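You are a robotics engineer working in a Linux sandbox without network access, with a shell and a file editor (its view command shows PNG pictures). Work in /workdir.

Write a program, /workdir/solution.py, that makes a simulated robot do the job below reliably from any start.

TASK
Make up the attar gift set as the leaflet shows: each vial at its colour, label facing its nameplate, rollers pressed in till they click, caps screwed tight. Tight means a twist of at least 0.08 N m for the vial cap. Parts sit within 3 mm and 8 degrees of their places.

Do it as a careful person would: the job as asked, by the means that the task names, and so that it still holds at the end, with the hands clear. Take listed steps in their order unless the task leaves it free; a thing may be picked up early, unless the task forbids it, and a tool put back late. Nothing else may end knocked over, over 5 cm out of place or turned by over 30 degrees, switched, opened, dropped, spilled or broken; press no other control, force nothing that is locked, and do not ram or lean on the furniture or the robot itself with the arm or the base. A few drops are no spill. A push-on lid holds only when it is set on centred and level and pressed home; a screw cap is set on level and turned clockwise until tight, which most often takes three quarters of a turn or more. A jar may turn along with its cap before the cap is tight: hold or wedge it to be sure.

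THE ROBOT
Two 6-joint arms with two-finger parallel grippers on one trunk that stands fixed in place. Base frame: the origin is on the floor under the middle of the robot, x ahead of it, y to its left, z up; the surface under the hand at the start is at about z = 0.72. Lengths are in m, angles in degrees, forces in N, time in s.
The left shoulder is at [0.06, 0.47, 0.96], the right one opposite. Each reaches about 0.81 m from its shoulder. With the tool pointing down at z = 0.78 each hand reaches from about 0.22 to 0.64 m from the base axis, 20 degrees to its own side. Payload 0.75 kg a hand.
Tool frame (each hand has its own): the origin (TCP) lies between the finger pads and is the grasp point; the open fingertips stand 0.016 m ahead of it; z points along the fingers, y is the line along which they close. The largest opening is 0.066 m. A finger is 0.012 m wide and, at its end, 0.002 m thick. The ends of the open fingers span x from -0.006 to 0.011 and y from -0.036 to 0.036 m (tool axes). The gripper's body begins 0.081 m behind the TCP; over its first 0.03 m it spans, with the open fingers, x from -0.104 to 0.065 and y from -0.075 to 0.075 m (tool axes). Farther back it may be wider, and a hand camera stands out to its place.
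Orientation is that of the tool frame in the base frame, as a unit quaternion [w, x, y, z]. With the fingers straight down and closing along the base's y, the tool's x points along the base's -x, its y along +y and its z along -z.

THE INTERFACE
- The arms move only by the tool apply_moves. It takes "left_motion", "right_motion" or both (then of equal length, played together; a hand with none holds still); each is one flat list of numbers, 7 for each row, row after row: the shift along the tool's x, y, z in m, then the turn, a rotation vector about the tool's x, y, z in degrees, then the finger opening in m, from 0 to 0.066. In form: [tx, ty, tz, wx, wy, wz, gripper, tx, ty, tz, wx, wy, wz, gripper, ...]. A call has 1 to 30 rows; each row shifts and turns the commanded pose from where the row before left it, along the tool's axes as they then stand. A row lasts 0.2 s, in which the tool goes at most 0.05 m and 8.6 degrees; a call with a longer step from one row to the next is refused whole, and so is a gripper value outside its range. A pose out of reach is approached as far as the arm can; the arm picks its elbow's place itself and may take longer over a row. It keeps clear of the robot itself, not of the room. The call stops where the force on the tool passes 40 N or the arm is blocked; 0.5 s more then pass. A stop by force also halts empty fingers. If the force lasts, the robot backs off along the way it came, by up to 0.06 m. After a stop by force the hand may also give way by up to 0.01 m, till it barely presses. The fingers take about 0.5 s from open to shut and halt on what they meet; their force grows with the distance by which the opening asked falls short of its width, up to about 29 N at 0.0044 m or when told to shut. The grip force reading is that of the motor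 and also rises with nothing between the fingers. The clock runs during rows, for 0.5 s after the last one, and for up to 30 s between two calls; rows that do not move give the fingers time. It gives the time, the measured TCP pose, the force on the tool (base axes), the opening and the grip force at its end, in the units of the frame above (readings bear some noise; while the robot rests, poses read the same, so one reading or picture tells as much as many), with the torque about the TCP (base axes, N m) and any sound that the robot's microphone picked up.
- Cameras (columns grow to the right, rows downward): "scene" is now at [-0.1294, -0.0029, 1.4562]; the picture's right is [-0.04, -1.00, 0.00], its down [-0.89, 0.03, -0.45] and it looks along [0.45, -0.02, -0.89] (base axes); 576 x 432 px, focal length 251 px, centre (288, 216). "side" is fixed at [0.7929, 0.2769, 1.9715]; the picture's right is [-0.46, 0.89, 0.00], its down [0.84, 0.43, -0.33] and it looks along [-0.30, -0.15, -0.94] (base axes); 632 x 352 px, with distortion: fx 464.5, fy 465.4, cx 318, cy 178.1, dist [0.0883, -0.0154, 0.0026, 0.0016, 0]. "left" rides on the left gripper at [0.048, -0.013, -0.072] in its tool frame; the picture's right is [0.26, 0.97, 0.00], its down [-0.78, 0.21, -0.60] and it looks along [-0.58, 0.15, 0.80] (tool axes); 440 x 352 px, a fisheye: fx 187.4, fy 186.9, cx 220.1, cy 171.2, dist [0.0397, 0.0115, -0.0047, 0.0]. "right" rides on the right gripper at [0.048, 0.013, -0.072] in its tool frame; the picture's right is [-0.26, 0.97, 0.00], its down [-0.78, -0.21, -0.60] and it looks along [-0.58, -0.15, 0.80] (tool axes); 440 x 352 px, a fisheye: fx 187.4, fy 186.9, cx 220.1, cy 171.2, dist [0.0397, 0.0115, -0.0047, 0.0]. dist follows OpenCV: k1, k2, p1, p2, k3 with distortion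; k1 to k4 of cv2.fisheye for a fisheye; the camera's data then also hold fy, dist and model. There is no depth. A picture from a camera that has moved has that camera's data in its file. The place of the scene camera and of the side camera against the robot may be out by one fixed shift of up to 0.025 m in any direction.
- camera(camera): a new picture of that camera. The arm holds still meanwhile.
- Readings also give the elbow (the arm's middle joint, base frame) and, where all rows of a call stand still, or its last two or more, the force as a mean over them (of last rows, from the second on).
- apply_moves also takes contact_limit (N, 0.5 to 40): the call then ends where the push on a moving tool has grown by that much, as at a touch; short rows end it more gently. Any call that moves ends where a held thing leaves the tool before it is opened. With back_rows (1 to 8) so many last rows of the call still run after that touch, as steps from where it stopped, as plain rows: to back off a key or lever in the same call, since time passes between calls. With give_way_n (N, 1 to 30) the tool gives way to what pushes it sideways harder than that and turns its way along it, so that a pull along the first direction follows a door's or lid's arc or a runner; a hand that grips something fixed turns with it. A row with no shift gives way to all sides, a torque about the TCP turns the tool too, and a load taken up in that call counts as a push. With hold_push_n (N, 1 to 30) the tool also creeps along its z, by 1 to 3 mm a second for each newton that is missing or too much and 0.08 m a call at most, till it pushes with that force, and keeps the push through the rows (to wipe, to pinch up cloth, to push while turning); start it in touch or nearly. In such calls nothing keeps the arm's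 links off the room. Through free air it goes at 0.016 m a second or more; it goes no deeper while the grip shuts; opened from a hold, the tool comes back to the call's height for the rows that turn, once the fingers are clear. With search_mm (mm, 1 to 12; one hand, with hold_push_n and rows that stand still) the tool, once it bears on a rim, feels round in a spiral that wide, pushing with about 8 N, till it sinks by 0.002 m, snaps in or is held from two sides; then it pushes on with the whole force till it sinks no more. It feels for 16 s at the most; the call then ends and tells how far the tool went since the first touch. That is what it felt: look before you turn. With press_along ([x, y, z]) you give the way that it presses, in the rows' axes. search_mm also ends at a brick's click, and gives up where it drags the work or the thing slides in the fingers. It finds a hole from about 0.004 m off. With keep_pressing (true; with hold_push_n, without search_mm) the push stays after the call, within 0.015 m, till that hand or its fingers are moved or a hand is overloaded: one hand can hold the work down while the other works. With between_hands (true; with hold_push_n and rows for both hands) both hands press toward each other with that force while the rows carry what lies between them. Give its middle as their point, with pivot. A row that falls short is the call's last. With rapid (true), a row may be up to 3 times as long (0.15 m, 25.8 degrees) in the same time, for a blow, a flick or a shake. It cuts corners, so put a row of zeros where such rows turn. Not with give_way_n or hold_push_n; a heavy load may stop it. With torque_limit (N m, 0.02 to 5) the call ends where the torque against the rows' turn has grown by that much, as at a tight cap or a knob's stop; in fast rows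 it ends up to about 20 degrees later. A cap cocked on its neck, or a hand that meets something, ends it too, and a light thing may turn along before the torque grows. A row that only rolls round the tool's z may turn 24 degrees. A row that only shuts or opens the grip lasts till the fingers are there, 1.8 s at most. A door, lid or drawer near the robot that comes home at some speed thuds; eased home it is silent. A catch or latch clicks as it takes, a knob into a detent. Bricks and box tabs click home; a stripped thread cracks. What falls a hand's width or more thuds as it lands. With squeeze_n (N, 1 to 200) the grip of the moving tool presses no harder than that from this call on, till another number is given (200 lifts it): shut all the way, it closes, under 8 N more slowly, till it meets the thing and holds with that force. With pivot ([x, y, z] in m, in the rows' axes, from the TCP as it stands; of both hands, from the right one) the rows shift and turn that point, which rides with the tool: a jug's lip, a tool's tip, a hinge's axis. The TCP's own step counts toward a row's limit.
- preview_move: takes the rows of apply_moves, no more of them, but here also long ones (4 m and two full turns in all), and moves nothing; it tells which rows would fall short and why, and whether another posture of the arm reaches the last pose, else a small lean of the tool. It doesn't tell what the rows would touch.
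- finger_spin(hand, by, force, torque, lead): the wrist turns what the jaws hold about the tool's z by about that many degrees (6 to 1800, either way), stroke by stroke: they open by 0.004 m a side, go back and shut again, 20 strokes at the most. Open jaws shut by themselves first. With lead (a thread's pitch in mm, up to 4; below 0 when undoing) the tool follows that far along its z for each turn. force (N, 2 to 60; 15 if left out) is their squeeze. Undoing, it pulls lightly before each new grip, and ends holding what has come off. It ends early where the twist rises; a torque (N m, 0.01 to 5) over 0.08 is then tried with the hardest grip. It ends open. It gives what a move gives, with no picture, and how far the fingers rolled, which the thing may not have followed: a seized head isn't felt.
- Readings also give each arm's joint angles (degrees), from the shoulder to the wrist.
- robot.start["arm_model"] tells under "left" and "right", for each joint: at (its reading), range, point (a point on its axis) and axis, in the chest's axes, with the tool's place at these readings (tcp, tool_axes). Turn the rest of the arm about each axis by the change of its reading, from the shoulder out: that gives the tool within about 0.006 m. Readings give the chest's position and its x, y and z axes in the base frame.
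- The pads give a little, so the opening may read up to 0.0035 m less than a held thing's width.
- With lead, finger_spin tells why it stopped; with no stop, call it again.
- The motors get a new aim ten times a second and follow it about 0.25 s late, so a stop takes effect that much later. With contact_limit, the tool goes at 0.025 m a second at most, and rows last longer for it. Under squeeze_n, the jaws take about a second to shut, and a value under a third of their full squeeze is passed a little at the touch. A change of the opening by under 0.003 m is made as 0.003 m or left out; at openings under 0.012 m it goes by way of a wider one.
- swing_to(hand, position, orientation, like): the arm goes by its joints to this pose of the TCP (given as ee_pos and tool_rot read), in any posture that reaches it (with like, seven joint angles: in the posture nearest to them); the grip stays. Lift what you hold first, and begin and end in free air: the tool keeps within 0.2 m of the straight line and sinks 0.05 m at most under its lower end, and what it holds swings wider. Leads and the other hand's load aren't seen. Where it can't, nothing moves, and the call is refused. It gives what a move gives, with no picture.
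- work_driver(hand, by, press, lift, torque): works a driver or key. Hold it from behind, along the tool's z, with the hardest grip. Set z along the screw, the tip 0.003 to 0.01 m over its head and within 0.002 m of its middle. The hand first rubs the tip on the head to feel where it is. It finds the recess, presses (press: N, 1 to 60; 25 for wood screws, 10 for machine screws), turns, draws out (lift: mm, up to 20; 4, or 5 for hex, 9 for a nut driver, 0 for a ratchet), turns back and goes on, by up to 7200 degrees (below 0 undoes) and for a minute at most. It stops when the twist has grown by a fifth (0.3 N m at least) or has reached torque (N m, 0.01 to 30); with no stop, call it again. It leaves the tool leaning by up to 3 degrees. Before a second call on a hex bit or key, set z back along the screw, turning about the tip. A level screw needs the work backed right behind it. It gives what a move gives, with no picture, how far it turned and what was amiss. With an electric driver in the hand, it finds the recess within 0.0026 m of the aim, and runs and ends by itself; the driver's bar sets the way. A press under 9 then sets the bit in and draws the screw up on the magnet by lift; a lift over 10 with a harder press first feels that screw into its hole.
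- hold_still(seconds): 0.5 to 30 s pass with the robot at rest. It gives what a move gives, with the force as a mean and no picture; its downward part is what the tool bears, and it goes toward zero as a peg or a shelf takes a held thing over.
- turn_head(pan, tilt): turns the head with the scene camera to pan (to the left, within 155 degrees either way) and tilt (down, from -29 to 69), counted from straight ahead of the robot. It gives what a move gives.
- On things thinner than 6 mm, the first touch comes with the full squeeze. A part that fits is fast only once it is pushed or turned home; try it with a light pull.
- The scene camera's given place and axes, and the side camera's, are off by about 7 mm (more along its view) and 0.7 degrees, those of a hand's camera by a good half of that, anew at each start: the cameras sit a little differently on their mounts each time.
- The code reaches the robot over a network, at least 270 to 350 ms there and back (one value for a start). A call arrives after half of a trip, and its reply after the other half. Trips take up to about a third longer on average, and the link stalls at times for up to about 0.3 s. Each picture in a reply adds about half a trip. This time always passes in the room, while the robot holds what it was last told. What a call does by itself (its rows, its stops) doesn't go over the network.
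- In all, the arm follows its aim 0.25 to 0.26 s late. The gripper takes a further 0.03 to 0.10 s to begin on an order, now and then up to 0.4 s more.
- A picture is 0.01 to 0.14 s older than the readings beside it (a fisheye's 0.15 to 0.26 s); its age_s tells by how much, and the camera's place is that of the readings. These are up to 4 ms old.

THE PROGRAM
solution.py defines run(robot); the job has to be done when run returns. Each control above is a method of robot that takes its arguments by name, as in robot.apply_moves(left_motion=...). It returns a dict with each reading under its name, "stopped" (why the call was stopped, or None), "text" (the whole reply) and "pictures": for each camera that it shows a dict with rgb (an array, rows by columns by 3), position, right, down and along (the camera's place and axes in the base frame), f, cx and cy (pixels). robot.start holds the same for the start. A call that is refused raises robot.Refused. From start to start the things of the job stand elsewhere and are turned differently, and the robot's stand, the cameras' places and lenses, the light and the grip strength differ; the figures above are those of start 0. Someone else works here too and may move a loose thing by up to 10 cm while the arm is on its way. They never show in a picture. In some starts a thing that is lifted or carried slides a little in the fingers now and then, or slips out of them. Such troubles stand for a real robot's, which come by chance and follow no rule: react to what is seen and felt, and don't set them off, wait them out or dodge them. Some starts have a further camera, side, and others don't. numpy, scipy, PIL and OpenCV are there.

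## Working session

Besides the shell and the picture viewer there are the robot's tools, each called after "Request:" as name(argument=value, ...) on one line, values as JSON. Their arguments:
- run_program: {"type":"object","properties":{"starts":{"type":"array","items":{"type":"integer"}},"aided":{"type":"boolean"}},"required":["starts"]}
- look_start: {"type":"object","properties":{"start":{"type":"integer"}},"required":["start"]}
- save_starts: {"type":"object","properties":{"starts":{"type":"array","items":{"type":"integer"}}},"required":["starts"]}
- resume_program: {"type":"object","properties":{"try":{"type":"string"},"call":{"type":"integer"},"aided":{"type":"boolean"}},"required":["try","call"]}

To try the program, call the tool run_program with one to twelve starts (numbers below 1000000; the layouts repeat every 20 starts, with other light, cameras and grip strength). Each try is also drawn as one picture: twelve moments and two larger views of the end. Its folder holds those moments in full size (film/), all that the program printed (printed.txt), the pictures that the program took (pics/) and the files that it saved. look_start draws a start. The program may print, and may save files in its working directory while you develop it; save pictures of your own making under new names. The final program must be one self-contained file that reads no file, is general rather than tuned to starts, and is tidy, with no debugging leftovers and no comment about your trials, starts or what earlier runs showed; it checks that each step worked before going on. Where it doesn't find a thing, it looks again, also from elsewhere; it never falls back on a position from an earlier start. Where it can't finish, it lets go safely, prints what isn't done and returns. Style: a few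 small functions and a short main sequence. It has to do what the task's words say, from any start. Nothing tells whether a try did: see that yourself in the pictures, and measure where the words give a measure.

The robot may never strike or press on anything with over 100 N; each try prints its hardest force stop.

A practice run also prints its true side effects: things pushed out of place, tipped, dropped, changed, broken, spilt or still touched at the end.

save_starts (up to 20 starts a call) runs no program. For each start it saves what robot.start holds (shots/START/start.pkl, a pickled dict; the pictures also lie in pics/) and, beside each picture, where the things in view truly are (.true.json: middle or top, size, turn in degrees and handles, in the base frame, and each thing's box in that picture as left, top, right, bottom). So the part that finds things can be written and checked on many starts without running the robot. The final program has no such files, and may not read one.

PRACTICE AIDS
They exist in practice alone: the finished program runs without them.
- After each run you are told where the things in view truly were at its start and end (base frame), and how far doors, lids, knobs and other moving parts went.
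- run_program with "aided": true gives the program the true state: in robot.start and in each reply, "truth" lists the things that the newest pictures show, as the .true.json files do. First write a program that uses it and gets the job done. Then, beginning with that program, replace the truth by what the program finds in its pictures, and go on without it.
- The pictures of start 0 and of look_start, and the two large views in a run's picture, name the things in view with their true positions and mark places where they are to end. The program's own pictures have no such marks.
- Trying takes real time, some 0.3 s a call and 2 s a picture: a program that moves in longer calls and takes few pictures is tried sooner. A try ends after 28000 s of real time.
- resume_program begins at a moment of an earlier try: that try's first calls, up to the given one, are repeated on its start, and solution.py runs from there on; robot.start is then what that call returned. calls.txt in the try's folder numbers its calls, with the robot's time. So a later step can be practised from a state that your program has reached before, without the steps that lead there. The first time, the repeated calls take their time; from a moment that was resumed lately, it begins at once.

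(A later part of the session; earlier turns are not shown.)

```bash
cd /workdir; ls; wc -l src/*.py harness.py exp.py; cat build.sh rep.sh
```

```text
ba.py
build.sh
cal
cam.py
dev.py
devarm.py
err.py
exp.py
exp_full.py
fits.pkl
fitstand.py
geo.py
harness.py
kin.py
layouts.py
mont.py
pics
rep.sh
runs
sheet.py
shots
show_truth.py
solution.py
src
src_016
start0
t1.py
t10.py
t11.py
t12.py
t13.py
t14.py
t15.py
t16.py
t17.py
t18.py
t19.py
t2.py
t20.py
t21.py
t22.py
t23.py
t24.py
t25.py
t26.py
t27.py
t28.py
t29.py
t3.py
t30.py
t31.py
t32.py
t33.py
t4.py
t5.py
t6.py
t7.py
t8.py
t9.py
tags.py
v
  137 src/a_geometry.py
  174 src/b_camera.py
  170 src/c_arm.py
  103 src/d_stand.py
   97 src/d_things.py
  155 src/e_moves.py
  179 src/f_bench.py
  147 src/g_plan.py
  127 src/h_hands.py
  210 src/i_steps.py
  172 harness.py
   23 exp.py
 1694 total
#!/bin/bash
cd /workdir
mkdir -p cal; for f in runs/*/cal_*.pkl; do [ -e "$f" ] && cp -n "$f" "cal/${f##*/cal_}"; done
for f in runs/*/ck_*.pkl; do [ -e "$f" ] && cp -n "$f" cal/; done
python - "$@" <<'PY'
import glob,sys
parts=[open(f).read().strip('\n') for f in sorted(glob.glob('src/[a-y]_*.py'))]
parts+=[open(f).read().strip('\n') for f in sys.argv[1:]]
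open('solution.py','w').write('\n\n\n'.join(parts)+'\n')
PY
python -c "import solution"
#!/bin/bash
for d in /workdir/runs/$1_start*; do echo "== $(basename $d) $(tail -1 $d/out.txt | cut -c1-100) | $(grep -a 'tilt_in\|slip_over' $d/out.txt | awk '{printf "%s%s ", substr($2,1,3), ($3=="OK"?"+":"-")}')| turns $(grep -a 'turned n' $d/out.txt | awk '{printf "%s ", $3}')"; grep -a "TROUBLE\|Error" $d/out.txt | cut -c1-150; done
```

```bash
cd /workdir; cat src/a_geometry.py src/b_camera.py
```

```text
"""Makes up the attar gift set: vials into the stand, rollers into the vials, caps screwed on."""
import itertools
from dataclasses import dataclass

import cv2
import numpy as np
from scipy.optimize import least_squares
from scipy.spatial.transform import Rotation
from scipy.stats import theilslopes

# ---------------------------------------------------------------- geometry and kinematics
MM, DEG = 0.001, np.pi / 180
UP = np.array([0.0, 0.0, 1.0])
TABLE = 0.72
SHOULDER = {"left": np.array([0.06, 0.47, 0.96]), "right": np.array([0.06, -0.47, 0.96])}
UPPER_ARM, ARM_BEND, FOREARM, HAND = np.hypot(0.3, 0.06), np.arctan2(0.06, 0.3), 0.3, 0.1997
JOINT_MIN = np.array([-120, -95, 30, -165, 13, -169]) * DEG
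JOINT_MAX = np.array([120, 65, 170, 165, 120, 169]) * DEG


def rot_y(a):
    return np.array([[np.cos(a), 0, np.sin(a)], [0, 1, 0], [-np.sin(a), 0, np.cos(a)]])


def rot_z(a):
    return np.array([[np.cos(a), -np.sin(a), 0], [np.sin(a), np.cos(a), 0], [0, 0, 1]])


def pose(position=(0, 0, 0), rotation=np.eye(3)):
    result = np.eye(4)
    result[:3, :3], result[:3, 3] = rotation, position
    return result


def level_pose(x, y, yaw, z=0.0):
    return pose((x, y, z), rot_z(yaw))


def inverse(T):
    return pose(-T[:3, :3].T @ T[:3, 3], T[:3, :3].T)


def apply(T, points):
    return np.asarray(points) @ T[:3, :3].T + T[:3, 3]


def shifted(T, shift):
    return pose(T[:3, 3] + shift, T[:3, :3])


def from_vector(v):
    """Pose from a shift and a rotation vector."""
    return pose(v[:3], cv2.Rodrigues(np.array(v[3:6], float))[0])


def turned(T, pivot, turn):
    """A pose turned about a point by a rotation vector."""
    return from_vector(np.r_[pivot, turn]) @ pose(-pivot) @ T


def to_vector(T):
    return np.r_[T[:3, 3], Rotation.from_matrix(T[:3, :3]).as_rotvec()]


def unit(v):
    return v / np.maximum(np.linalg.norm(v, axis=-1, keepdims=True), 1e-12)


def wrap(angle, period=2 * np.pi):
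    return (angle + period / 2) % period - period / 2


def heading(v):
    return np.arctan2(v[1], v[0])


def leaning(position, azimuth, lean, camera_above=False):
    """Tool pose that points down, leaning toward an azimuth, with the fingers closing level."""
    return pose(position, rot_z(azimuth) @ rot_y(np.pi - lean) @ rot_z(np.pi * camera_above))


def chain(hand, q):
    """The elbow, the wrist, the joint axes and the tool pose at joint angles q."""
    turret = rot_z(q[0])
    elbow = SHOULDER[hand] + UPPER_ARM * (turret @ rot_y(q[1] + ARM_BEND))[:, 2]
    forearm = turret @ rot_y(q[1] + q[2]) @ rot_z(q[3])
    wrist = elbow + FOREARM * forearm[:, 2]
    tool = forearm @ rot_y(q[4]) @ rot_z(q[5])
    axes = np.array([UP, turret[:, 1], turret[:, 1], forearm[:, 2], forearm[:, 1], tool[:, 2]])
    return elbow, wrist, axes, pose(wrist + HAND * tool[:, 2], tool)


def forward(hand, q):
    return chain(hand, q)[3]


def jacobian(hand, q):
    elbow, wrist, axes, tool = chain(hand, q)
    origins = np.array([SHOULDER[hand], SHOULDER[hand], elbow, wrist, wrist, wrist])
    return np.hstack([np.cross(axes, tool[:3, 3] - origins), axes]).T


def solve_joints(hand, T):
    """Joint angles for a tool pose, or None where it is out of reach."""
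    wrist = T[:3, 3] - HAND * T[:3, 2] - SHOULDER[hand]
    cosine = (wrist @ wrist - UPPER_ARM ** 2 - FOREARM ** 2) / (2 * UPPER_ARM * FOREARM)
    if abs(cosine) > 1:
        return None
    bend = np.arccos(cosine)
    lift = (np.arctan2(np.hypot(wrist[0], wrist[1]), wrist[2])
            - np.arctan2(FOREARM * np.sin(bend), UPPER_ARM + FOREARM * cosine))
    W = (rot_z(heading(wrist)) @ rot_y(lift + bend)).T @ T[:3, :3]
    return np.array([heading(wrist), lift - ARM_BEND, bend + ARM_BEND, np.arctan2(W[1, 2], W[0, 2]),
                     np.arccos(np.clip(W[2, 2], -1, 1)), np.arctan2(W[2, 1], -W[2, 0])])


def reachable(hand, T, slack=0.0):
    """Joint angles for a pose that lies well within the joints' ranges, or None."""
    q = solve_joints(hand, T)
    return q if q is not None and (q > JOINT_MIN - slack).all() and (q < JOINT_MAX + slack).all() else None


def read_pose(reply, hand):
    rotation = Rotation.from_quat(np.roll(reply[hand + "_tool_rot"], -1))
    return pose(reply[hand + "_ee_pos"], rotation.as_matrix())


def read_joints(reply, hand):
    """The joint readings, with their rounding made up from the finer reading of the tool's pose."""
    q = np.delete(reply[hand + "_joint angles"], 2) * DEG
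    if hand == "left":
        q *= [-1, 1, 1, -1, 1, -1]
    read, model = read_pose(reply, hand), forward(hand, q)
    gap = np.r_[read[:3, 3] - model[:3, 3], to_vector(read @ inverse(model))[3:]]
    J, noise = jacobian(hand, q), np.diag(np.repeat([0.1 * MM, 0.1 * DEG], 3) ** 2)
    return q + J.T @ np.linalg.solve(J @ J.T + noise / (0.035 * DEG) ** 2, gap)


# ---------------------------------------------------------------- pictures and outline fitting
class Picture:
    """A hand camera's picture in linear light, scaled so that the table top reads (1, 1, 1)."""

    def __init__(self, shot, camera_pose):
        self.pose = camera_pose
        self.focal = np.array([shot["f"], shot["fy"]])
        self.centre = np.array([shot["cx"], shot["cy"]])
        self.lens = np.r_[shot["dist"][::-1], 1.0]
        light = (shot["rgb"].astype(np.float32) / 255) ** 2.2
        grid = np.mgrid[0.26:0.6:0.008, -0.36:0.44:0.008, TABLE:TABLE + 1:2].reshape(3, -1).T
        seen = self.sample(light, grid)
        seen = seen[(seen.min(1) > 0.06) & (seen.min(1) > 0.4 * seen.max(1))]
        self.light = light / (np.median(seen, 0) if len(seen) > 30 else np.float32(0.45))
        smooth = cv2.GaussianBlur(self.light, (0, 0), 1)
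        black = (smooth.max(2) < 0.3) & (smooth.max(2) < 1.7 * smooth.min(2) + 0.012)
        _, label, stats, _ = cv2.connectedComponentsWithStats(black.astype(np.uint8))
        robot = (stats[:, cv2.CC_STAT_AREA] > 2000)[label] & black
        self.free = 1 - cv2.dilate(robot.astype(np.uint8), np.ones((5, 5))).astype(np.float32)

    @property
    def eye(self):
        return self.pose[:3, 3]

    def pixels(self, points):
        local = apply(inverse(self.pose), points)
        radius = np.maximum(np.hypot(local[..., 0], local[..., 1]), 1e-9)
        angle = np.arctan2(radius, local[..., 2])
        scale = angle * np.polyval(self.lens, np.minimum(angle, 1.5) ** 2) / radius
        return local[..., :2] * scale[..., None] * self.focal + self.centre

    def rays(self, pixels):
        flat = (np.asarray(pixels, float) - self.centre) / self.focal
        angle = bent = np.maximum(np.linalg.norm(flat, axis=-1, keepdims=True), 1e-9)
        for _ in range(6):
            angle = bent / np.polyval(self.lens, angle ** 2)
        return np.concatenate([flat * np.sin(angle) / bent, np.cos(angle)], -1) @ self.pose[:3, :3].T

    def on_level(self, pixels, height):
        rays = self.rays(pixels)
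        return self.eye + rays * ((height - self.eye[2]) / np.minimum(rays[..., 2:], -1e-3))

    def sample(self, image, points):
        return lookup(image, self.pixels(points))


def lookup(image, pixels, how=cv2.INTER_LINEAR):
    """Values of an image at any array of pixel positions; zero outside it."""
    flat = pixels.reshape(-1, 2).astype(np.float32)
    padded = np.pad(flat, ((0, -len(flat) % 512 + 512), (0, 0))).reshape(-1, 512, 2)
    values = cv2.remap(image, padded, None, how).reshape((-1,) + image.shape[2:])
    return values[:len(flat)].reshape(pixels.shape[:-1] + image.shape[2:])


def box(x, y, z):
    """Corners of a box whose ranges are given in mm."""
    return np.array([[a, b, c] for a in x for b in y for c in z]) * MM


def lattice(x, y, z, spacing):
    """Points that fill a box whose ranges are given in mm."""
    spans = [np.linspace(a, b, int(np.ceil(abs(b - a) / spacing)) + 1) for a, b in (x, y, z)]
    return np.stack(np.meshgrid(*spans), -1).reshape(-1, 3) * MM


def lathe(*rings):
    """Points on circles about z, each given as (radius, z) in mm."""
    a = np.linspace(0, 2 * np.pi, 36, endpoint=False)
    return np.vstack([np.c_[r * np.cos(a), r * np.sin(a), np.full(36, z)] for r, z in rings]) * MM


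def silhouette(corners, eye):
    """Those corners of a convex body that make its outline from the eye, clockwise as seen."""
    along = unit(corners.mean(0) - eye)
    right = unit(np.cross(along, np.eye(3)[np.argmin(abs(along))]))
    rays = corners - eye
    flat = np.c_[rays @ right, rays @ np.cross(along, right)] / np.maximum(rays @ along, 1e-3)[:, None]
    return corners[cv2.convexHull((flat * 1000).astype(np.float32), returnPoints=False)[:, 0]]


def covered(points, corners, eye, margin=0.0):
    """Which points lie within a convex body's outline, widened by an angle."""
    ring = silhouette(corners, eye) - eye
    inward = unit(np.cross(ring, np.roll(ring, -1, 0)))
    return (unit(points - eye) @ inward.T).min(-1) > -margin


def outline(corners, eye, spacing=0.011):
    """Points and directions along a convex body's outline, about two pixels apart."""
    ring = silhouette(corners, eye)
    step = np.roll(ring, -1, 0) - ring
    length = np.linalg.norm(unit(ring + step - eye) - unit(ring - eye), axis=1)
    ends = np.cumsum(length)
    at = np.linspace(0, ends[-1], max(int(ends[-1] / spacing), 8), endpoint=False) + 0.1 * spacing
    side = np.minimum(np.searchsorted(ends, at), len(ring) - 1)
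    share = 1 - (ends[side] - at) / np.maximum(length[side], 1e-9)
    return ring[side] + share[:, None] * step[side], unit(step[side])


def model_edges(pieces, eye, blockers=()):
    """Visible outline points of a model: (corners, colour step going out, solid) for each piece."""
    rows = []
    for corners, step, solid in pieces:
        points, along = outline(corners, eye)
        keep = np.ones(len(points), bool)
        for other in [p[0] for p in pieces if solid and p[2] and p[0] is not corners] + list(blockers):
            keep &= ~covered(points, other, eye, 0.004)
        rows.append(np.c_[points, along, np.tile(step, (len(points), 1))][keep])
    return np.split(np.vstack(rows), 3, axis=1)


def find_edges(picture, at, tangent, step, reach):
    """For each pixel of an outline: the nearest fitting edge, its normal, whether found, whether in view."""
    normal = np.c_[tangent[:, 1], -tangent[:, 0]]
    offsets = np.arange(-reach - 1, reach + 1.01, 0.25)
    line = at[:, None] + offsets[:, None] * normal[:, None]
    profile = sum(lookup(picture.light, line + k * tangent[:, None], cv2.INTER_CUBIC) for k in (-1, 0, 1)) / 3
    change, offsets = profile[:, 6:] - profile[:, :-6], offsets[3:-3]
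    signed = (change * unit(step)[:, None]).sum(2)
    slope = np.where(step.any(1)[:, None], signed, np.linalg.norm(change, axis=2))
    contrast = slope / (profile[:, 3:-3].mean(2) + 0.15)
    free = lookup(picture.free, line)[:, 3:-3] > 0.99
    best = np.argmax(np.minimum(contrast, 0.5 + 0.3 * contrast) * free * np.exp(-0.5 * (offsets / reach) ** 2), 1)
    row = np.arange(len(at))
    for _ in range(4):
        best = np.clip(best, 1, len(offsets) - 2)
        best = best + np.argmax([slope[row, best + k] for k in (-1, 0, 1)], 0) - 1
    best = np.clip(best, 1, len(offsets) - 2)
    before, peak, after = (slope[row, best + k] for k in (-1, 0, 1))
    offset = offsets[best] + 0.125 * (before - after) / np.minimum(before - 2 * peak + after, -1e-9)
    in_view = free[:, len(offsets) // 2]
    found = in_view & free[row, best] & (peak >= np.maximum(before, after)) & (contrast[row, best] > 0.07)
    return at + offset[:, None] * normal, normal, found, in_view


@dataclass
class Fit:
    pose: np.ndarray
    score: float
    count: int
    information: np.ndarray


def fit_outline(pictures, pieces, start, sigma, reaches=(6, 4, 3, 2, 2), blockers=()):
    """Moves a model until its outline lies on the pictures' edges.

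    sigma is how far the start may be off, in mm and degrees along the model's axes.
    Of several pictures, each may slide by about a pixel.
    """
    slide = [0.5 if len(pictures) > 1 else 0.001] * (2 * len(pictures))
    prior = np.diag(1 / np.r_[np.array(sigma) * np.repeat([MM, DEG], 3), slide] ** 2)
    T, slides = start, np.zeros((len(pictures), 2))
    for reach in reaches:
        slopes, misses, visible = [], [], 0
        for k, picture in enumerate(pictures):
            local = inverse(T)
            points, along, step = model_edges(pieces, apply(local, picture.eye), [apply(local, b) for b in blockers])
            moved = [picture.pixels(apply(T @ from_vector(v), points)) + slides[k] for v in np.eye(7, 6) * 1e-5]
            tangent = unit(picture.pixels(apply(T, points + 1e-4 * along)) + slides[k] - moved[6])
            edge, normal, found, in_view = find_edges(picture, moved[6], tangent, step, reach)
            gaps = np.array([((edge - m) * normal).sum(1)[found] for m in moved]).T
            slopes.append(np.c_[(gaps[:, 6:] - gaps[:, :6]) / 1e-5, np.kron(np.eye(len(pictures))[k], normal[found])])
            misses.append(gaps[:, 6])
            visible += in_view.sum()
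        slopes, misses, change = np.vstack(slopes), np.concatenate(misses), np.zeros(len(prior))
        drift = np.r_[to_vector(inverse(start) @ T), slides.ravel()]
        for scale in reach * np.array([1, 0.5, 0.3, 0.2, 0.2]):
            weight = 1 / (1 + ((misses - slopes @ change) / scale) ** 2) / (0.3 * reach) ** 2
            information = slopes.T @ (weight[:, None] * slopes)
            change = np.linalg.solve(information + prior, slopes.T @ (weight * misses) - prior @ drift)
        T, slides, misses = T @ from_vector(change), slides + change[6:].reshape(-1, 2), misses - slopes @ change
    count = int((abs(misses) < 0.7).sum())
    return Fit(T, count / max(visible, 1), count, information[:6, :6])
```

```bash
cd /workdir; cat src/c_arm.py src/d_stand.py
```

```text
# ---------------------------------------------------------------- one arm
STICTION = np.array([0.15, 0.85, 0.3, 0.15, 0.2, 0.15]) * DEG
TRUST, WIDENING = np.array([0.6, 0.9, 0.6, 0.5, 0.4, 0.5]), np.array([0.2, 0.35, 0.3, 0.1, 0.1, 0.1])
LEAST_TURN = np.array([0.04, 0.08, 0.1, 0.08, 0.06, 0.2]) * DEG
STIFFNESS = np.array([70, 260, 225, 30, 90, 10])
OPEN = 0.066
STRIDE = 0.004


class Trouble(Exception):
    """A step did not work."""


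class Arm:
    """An arm with soft, sticking joints whose readings are off by constant angles."""

    def __init__(self, robot, hand):
        self.robot, self.hand, self.reply = robot, hand, robot.start
        self.offset, self.mount, self.mount_error = np.zeros(6), None, np.zeros(6)
        self.command, self.sag, self.stiction = self.readings, np.zeros(6), STICTION.copy()
        self.opening, self.sounds = OPEN, ""
        self.part, self.held = None, None

    @property
    def readings(self):
        return read_joints(self.reply, self.hand)

    @property
    def joints(self):
        return self.readings + self.offset

    @property
    def tool(self):
        return forward(self.hand, self.joints)

    @property
    def gap(self):
        return self.reply[self.hand + "_opening"]

    def look(self):
        shot = self.robot.camera(camera=self.hand)["pictures"][self.hand]
        if self.mount is None:
            axes = Rotation.from_matrix(np.column_stack([shot["right"], shot["down"], shot["along"]]))
            self.mount = inverse(forward(self.hand, self.readings)) @ pose(shot["position"], axes.as_matrix())
        return Picture(shot, self.tool @ self.mount @ from_vector(self.mount_error))

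    def rows(self, start, end, stride):
        count = 1
        while True:
            poses = [forward(self.hand, q) for q in np.linspace(start, end, count + 1)]
            steps = np.array([to_vector(inverse(a) @ b) for a, b in zip(poses, poses[1:])])
            size = max(np.linalg.norm(steps[:, :3], axis=1).max() / stride,
                       np.linalg.norm(steps[:, 3:], axis=1).max() / (8 * DEG), abs(end - start).max() / count / 0.2)
            if size <= 1:
                return [[*step[:3], *(step[3:] / DEG), self.opening] for step in steps]
            count = int(np.ceil(count * size))

    def send(self, rows, **options):
        for first in range(0, len(rows), 30):
            motion = [float(value) for row in rows[first:first + 30] for value in row]
            self.reply = self.robot.apply_moves(**{self.hand + "_motion": motion}, **options)
            self.sounds += self.reply["text"].partition("heard:")[2]
            if self.reply["stopped"] or "out of reach" in self.reply["text"]:
                self.command = self.readings + (0 if self.reply["stopped"] else self.sag)
                return False
        return True

    def play(self, commands, stride=0.035, **options):
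        """Plays joint commands as rows."""
        commands = [self.command] + list(commands)
        self.command = commands[-1]
        return self.send([row for a, b in zip(commands, commands[1:]) for row in self.rows(a, b, stride)], **options)

    def follow(self, path, stride=0.035, touching=False):
        """Leads the true joints along a path, with each command ahead by the joint's sag and stiction."""
        start = last = self.joints
        commands, way = [], np.zeros(6)
        for q in path:
            before, way = way, np.sign(q - last) * (abs(q - last) > 0.5 * LEAST_TURN)
            lead = self.sag + way * self.stiction - self.offset
            if (way != before)[1:3].any() and abs(q - last).max() > 1.5 * DEG:
                commands.append(last + lead)
            commands.append(q + lead)
            last = q
        done = self.play(commands, stride)
        if done and not touching:
            self.learn(way, self.joints - start)
        return done

    def learn(self, way, moved):
        """Updates each joint's sag and stiction from how far it trails its command."""
        trail = self.command - self.readings - self.sag
        surplus = trail - np.where(way != 0, way * self.stiction, np.clip(trail, -self.stiction, self.stiction))
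        surplus = np.clip(surplus, -1.5 * DEG, 1.5 * DEG)
        if abs(moved).max() > 5 * DEG:
            self.sag += 0.8 * surplus
            return
        stuck = (way != 0) & (abs(moved) < 0.06 * DEG)
        surplus = (surplus + stuck * way * 0.1 * self.stiction) * TRUST
        self.sag += surplus * (1 - WIDENING)
        self.stiction = np.clip(self.stiction + way * surplus * WIDENING, 0.7 * STICTION, 1.5 * STICTION)

    def line(self, target, stride=0.012, touching=False):
        """Moves the tool straight to a pose."""
        start = self.tool
        shift, turn = target[:3, 3] - start[:3, 3], to_vector(inverse(start) @ target) * [0, 0, 0, 1, 1, 1]
        count = int(max(np.linalg.norm(shift) / 0.02, np.linalg.norm(turn) / (6 * DEG))) + 1
        path = [self.solve(shifted(start @ from_vector(turn * k / count), shift * k / count))
                for k in range(1, count + 1)]
        return self.follow(path, stride, touching)

    def solve(self, target):
        q = reachable(self.hand, target, 5 * DEG)
        if q is None:
            raise Trouble("a pose is out of reach")
        return q

    def miss(self, target, point=(0, 0, 0)):
        """How far a point of the tool, and its orientation, are from where the target pose has them."""
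        tool = self.tool
        return np.r_[apply(target, point) - apply(tool, point), to_vector(target @ inverse(tool))[3:]]

    def settle(self, target, point=(0, 0, 0), level=0.6 * MM, height=1.2 * MM, angle=1 * DEG, tries=12):
        """Nudges the joints until a point of the tool is in place; the wrist stands in for stuck joints."""
        weight = 1 / np.array([level, level, height, angle, angle, angle])
        for _ in range(tries):
            miss = self.miss(target, point) * weight
            if max(np.hypot(*miss[:2]), abs(miss[2]), np.linalg.norm(miss[3:])) < 1:
                return True
            J = jacobian(self.hand, self.joints)
            J[:3] += np.cross(J[3:].T, self.tool[:3, :3] @ point).T
            J, best = J * weight[:, None], (np.inf, None)
            for free in itertools.product((0, 1), repeat=6):
                step = np.linalg.lstsq(J * free, miss, rcond=None)[0]
                cost = np.sum((J @ step - miss) ** 2) + np.dot([0.15, 0.5, 0.6, 0.1, 0.1, 0.05], free)
                if any(free) and cost < best[0] and (abs(step) >= LEAST_TURN * free).all():
                    best = cost, step
            if best[1] is None or not self.follow([self.joints + best[1]]):
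                break
        return False

    def glide(self, *shifts):
        """Shifts the command without any turn, giving way: the kind of move that the arm repeats exactly."""
        start, rows = forward(self.hand, self.command), []
        gain = jacobian(self.hand, self.joints)[:3] @ np.linalg.inv(jacobian(self.hand, self.command))[:, :3]
        shifts = np.linalg.solve(gain, np.transpose(shifts)).T
        for shift in shifts:
            count = int(np.linalg.norm(shift) / STRIDE) + 1
            rows += [[*(shift @ start[:3, :3] / count), 0, 0, 0, self.opening]] * count
        self.command = solve_joints(self.hand, shifted(start, shifts.sum(0)))
        return self.send(rows, give_way_n=30)

    def push(self, force):
        """Adds a downward force by leading each joint as far as its share of the load deflects it."""
        lead = jacobian(self.hand, self.joints)[2] * -force / STIFFNESS
        return self.play([self.command + lead] * 2, 0.005)

    def relax(self):
        self.play([self.readings + self.sag])

    def twist(self, angle, torque):
        """Rolls the tool slowly, until the twist against it has grown to the torque; returns how far it got."""
        start = self.readings[5]
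        self.command = self.command + [0, 0, 0, 0, 0, angle]
        self.send([[0, 0, 0, 0, 0, angle / DEG / 30, self.opening]] * 30, torque_limit=torque)
        return self.readings[5] - start

    def grip(self, opening, squeeze=200):
        self.opening = opening
        self.send([[0] * 6 + [opening]], squeeze_n=squeeze)
# ---------------------------------------------------------------- the stand, and calibration on it
STAND_TOP = TABLE + 0.024
POCKET_X = {"rose": -56, "jasmine": 0, "khus": 56}
WOOD = np.array([0.6, 0.24, 0.11])
PLATE = {"rose": np.array([1.3, 0.03, 0.03]), "jasmine": np.array([1.7, 1.3, 0.1]), "khus": np.array([0.2, 0.7, 0.25])}
ANY = np.zeros(3)
STAND = ([(box((-88, 88), (-35.8, 35.8), (0,)), ANY, False)]
         + [(box((x - 12.7, x + 12.7), (-12.7, 12.7), (0,)), ANY, False) for x in POCKET_X.values()]
         + [(box((x - 16.15, x + 16.15), (-32, -17.8), (0.6,)), WOOD - PLATE[name], False)
            for name, x in POCKET_X.items()])


def top_view(picture, image, centre, half, height, cell):
    """An image laid out on a level, with x down the rows and y along the columns."""
    span = np.arange(-half, half, cell)
    x, y = np.meshgrid(centre[0] + span, centre[1] + span, indexing="ij")
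    return picture.sample(image, np.dstack([x, y, np.full_like(x, height)]))


def stand_likeness(light):
    """How much pixels look like the stand at all, and like its red, yellow and green plate."""
    red, green, blue = np.moveaxis(light + 0.02, -1, 0)
    rose = (red > 0.6) & (green < 0.13 * red)
    jasmine = (green > 0.8) & (red > green) & (blue < 0.3 * green)
    khus = green > 1.2 * red
    wood = (red > 1.6 * green) & (red > 2.2 * blue) & (red < 1.4)
    return np.dstack([wood | rose | jasmine | khus, rose, jasmine, khus]).astype(np.float32)


def match_stand(picture, centre, half, yaws):
    """The stand's rough pose, from a template laid over the picture's top view."""
    cell = 0.003
    likeness = stand_likeness(picture.light)
    likeness[..., 0] = (2 * likeness[..., 0] - 1) * picture.free
    view = top_view(picture, likeness, centre, half + 0.105, STAND_TOP, cell)
    grid, best = np.mgrid[-35:36, -35:36].transpose(1, 2, 0) * cell / MM, (-np.inf, None)
    for yaw in yaws:
        x, y = np.moveaxis(grid @ rot_z(yaw)[:2, :2], -1, 0)
        body = 1.5 * ((abs(x) < 88) & (abs(y) < 37)) - 0.5 * ((abs(x) < 104) & (abs(y) < 56))
        plates = [2.0 * ((abs(x - at) < 20) & (abs(y + 25) < 12)) for at in POCKET_X.values()]
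        template = np.dstack([body] + plates).astype(np.float32)
        _, score, _, (column, row) = cv2.minMaxLoc(cv2.matchTemplate(view, template, cv2.TM_CCORR))
        if score > best[0]:
            position = np.r_[centre[:2] + np.array([row, column]) * cell - half, STAND_TOP]
            best = score, pose(position, rot_z(yaw))
    return best[1]


def search_stand(picture, centre, half, yaws):
    """The best outline fit of the stand near a place, where the camera's pose is only roughly known."""
    rough = match_stand(picture, centre, half, yaws)
    fits = [fit_outline([picture], STAND, rough @ from_vector([0, 0, z, 0, 0, 0]), (10, 10, 15, 4, 4, 5),
                        (6, 5, 4, 3, 2, 2)) for z in (-0.012, 0, 0.012)]
    return max(fits, key=lambda fit: fit.count)


@dataclass
class View:
    arm: Arm
    readings: np.ndarray
    picture: Picture
    stand: np.ndarray = None
    weight: np.ndarray = None
    error: float = np.inf

    def take(self, fit):
        """Keeps a good fit as the stand's pose against the camera."""
        good = fit.score > 0.6 and fit.count > 80
        self.stand = inverse(self.picture.pose) @ fit.pose if good else None
        floor = np.diag(np.repeat([0.35 * MM, 0.12 * DEG], 3) ** 2)
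        self.weight = np.linalg.cholesky(np.linalg.inv(9 * np.linalg.pinv(fit.information) + floor)).T
        return good

    def camera(self):
        arm = self.arm
        return forward(arm.hand, self.readings + arm.offset) @ arm.mount @ from_vector(arm.mount_error)

    def misfit(self, stand):
        return self.weight @ to_vector(inverse(self.camera() @ self.stand) @ stand)


def adjust(arms, views, stand):
    """Sets the joint offsets and camera mounts so that all views agree; returns the stand's pose."""
    spread = np.r_[[2 * DEG] * 6, [4 * MM] * 3, [0.5 * DEG] * 3, 3 * MM, 3 * MM, 1 * DEG]
    spread = np.r_[np.tile(spread, len(arms)), 0.1, 0.1, 0.5]

    def unpack(x):
        middle, seen = stand @ level_pose(*(x * spread)[-3:]), {}
        for arm, values in zip(arms, (x * spread)[:-3].reshape(-1, 15)):
            arm.offset, arm.mount_error, seen[arm] = values[:6], values[6:12], middle @ level_pose(*values[12:])
        return middle, seen

    def misfits(x):
        seen = unpack(x)[1]
        gaps = np.array([view.misfit(seen[view.arm]) for view in views if view.stand is not None])
        return np.r_[(gaps / (1 + (gaps ** 2).sum(1, keepdims=True) / 9) ** 0.25).ravel(), x]

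    start = np.r_[np.concatenate([np.r_[arm.offset, arm.mount_error, 0, 0, 0] for arm in arms]), 0, 0, 0] / spread
    middle, seen = unpack(least_squares(misfits, start, max_nfev=25).x)
    for view in views:
        view.picture.pose = view.camera()
        view.error = np.inf if view.stand is None else np.linalg.norm(view.misfit(seen[view.arm]))
    return middle
```

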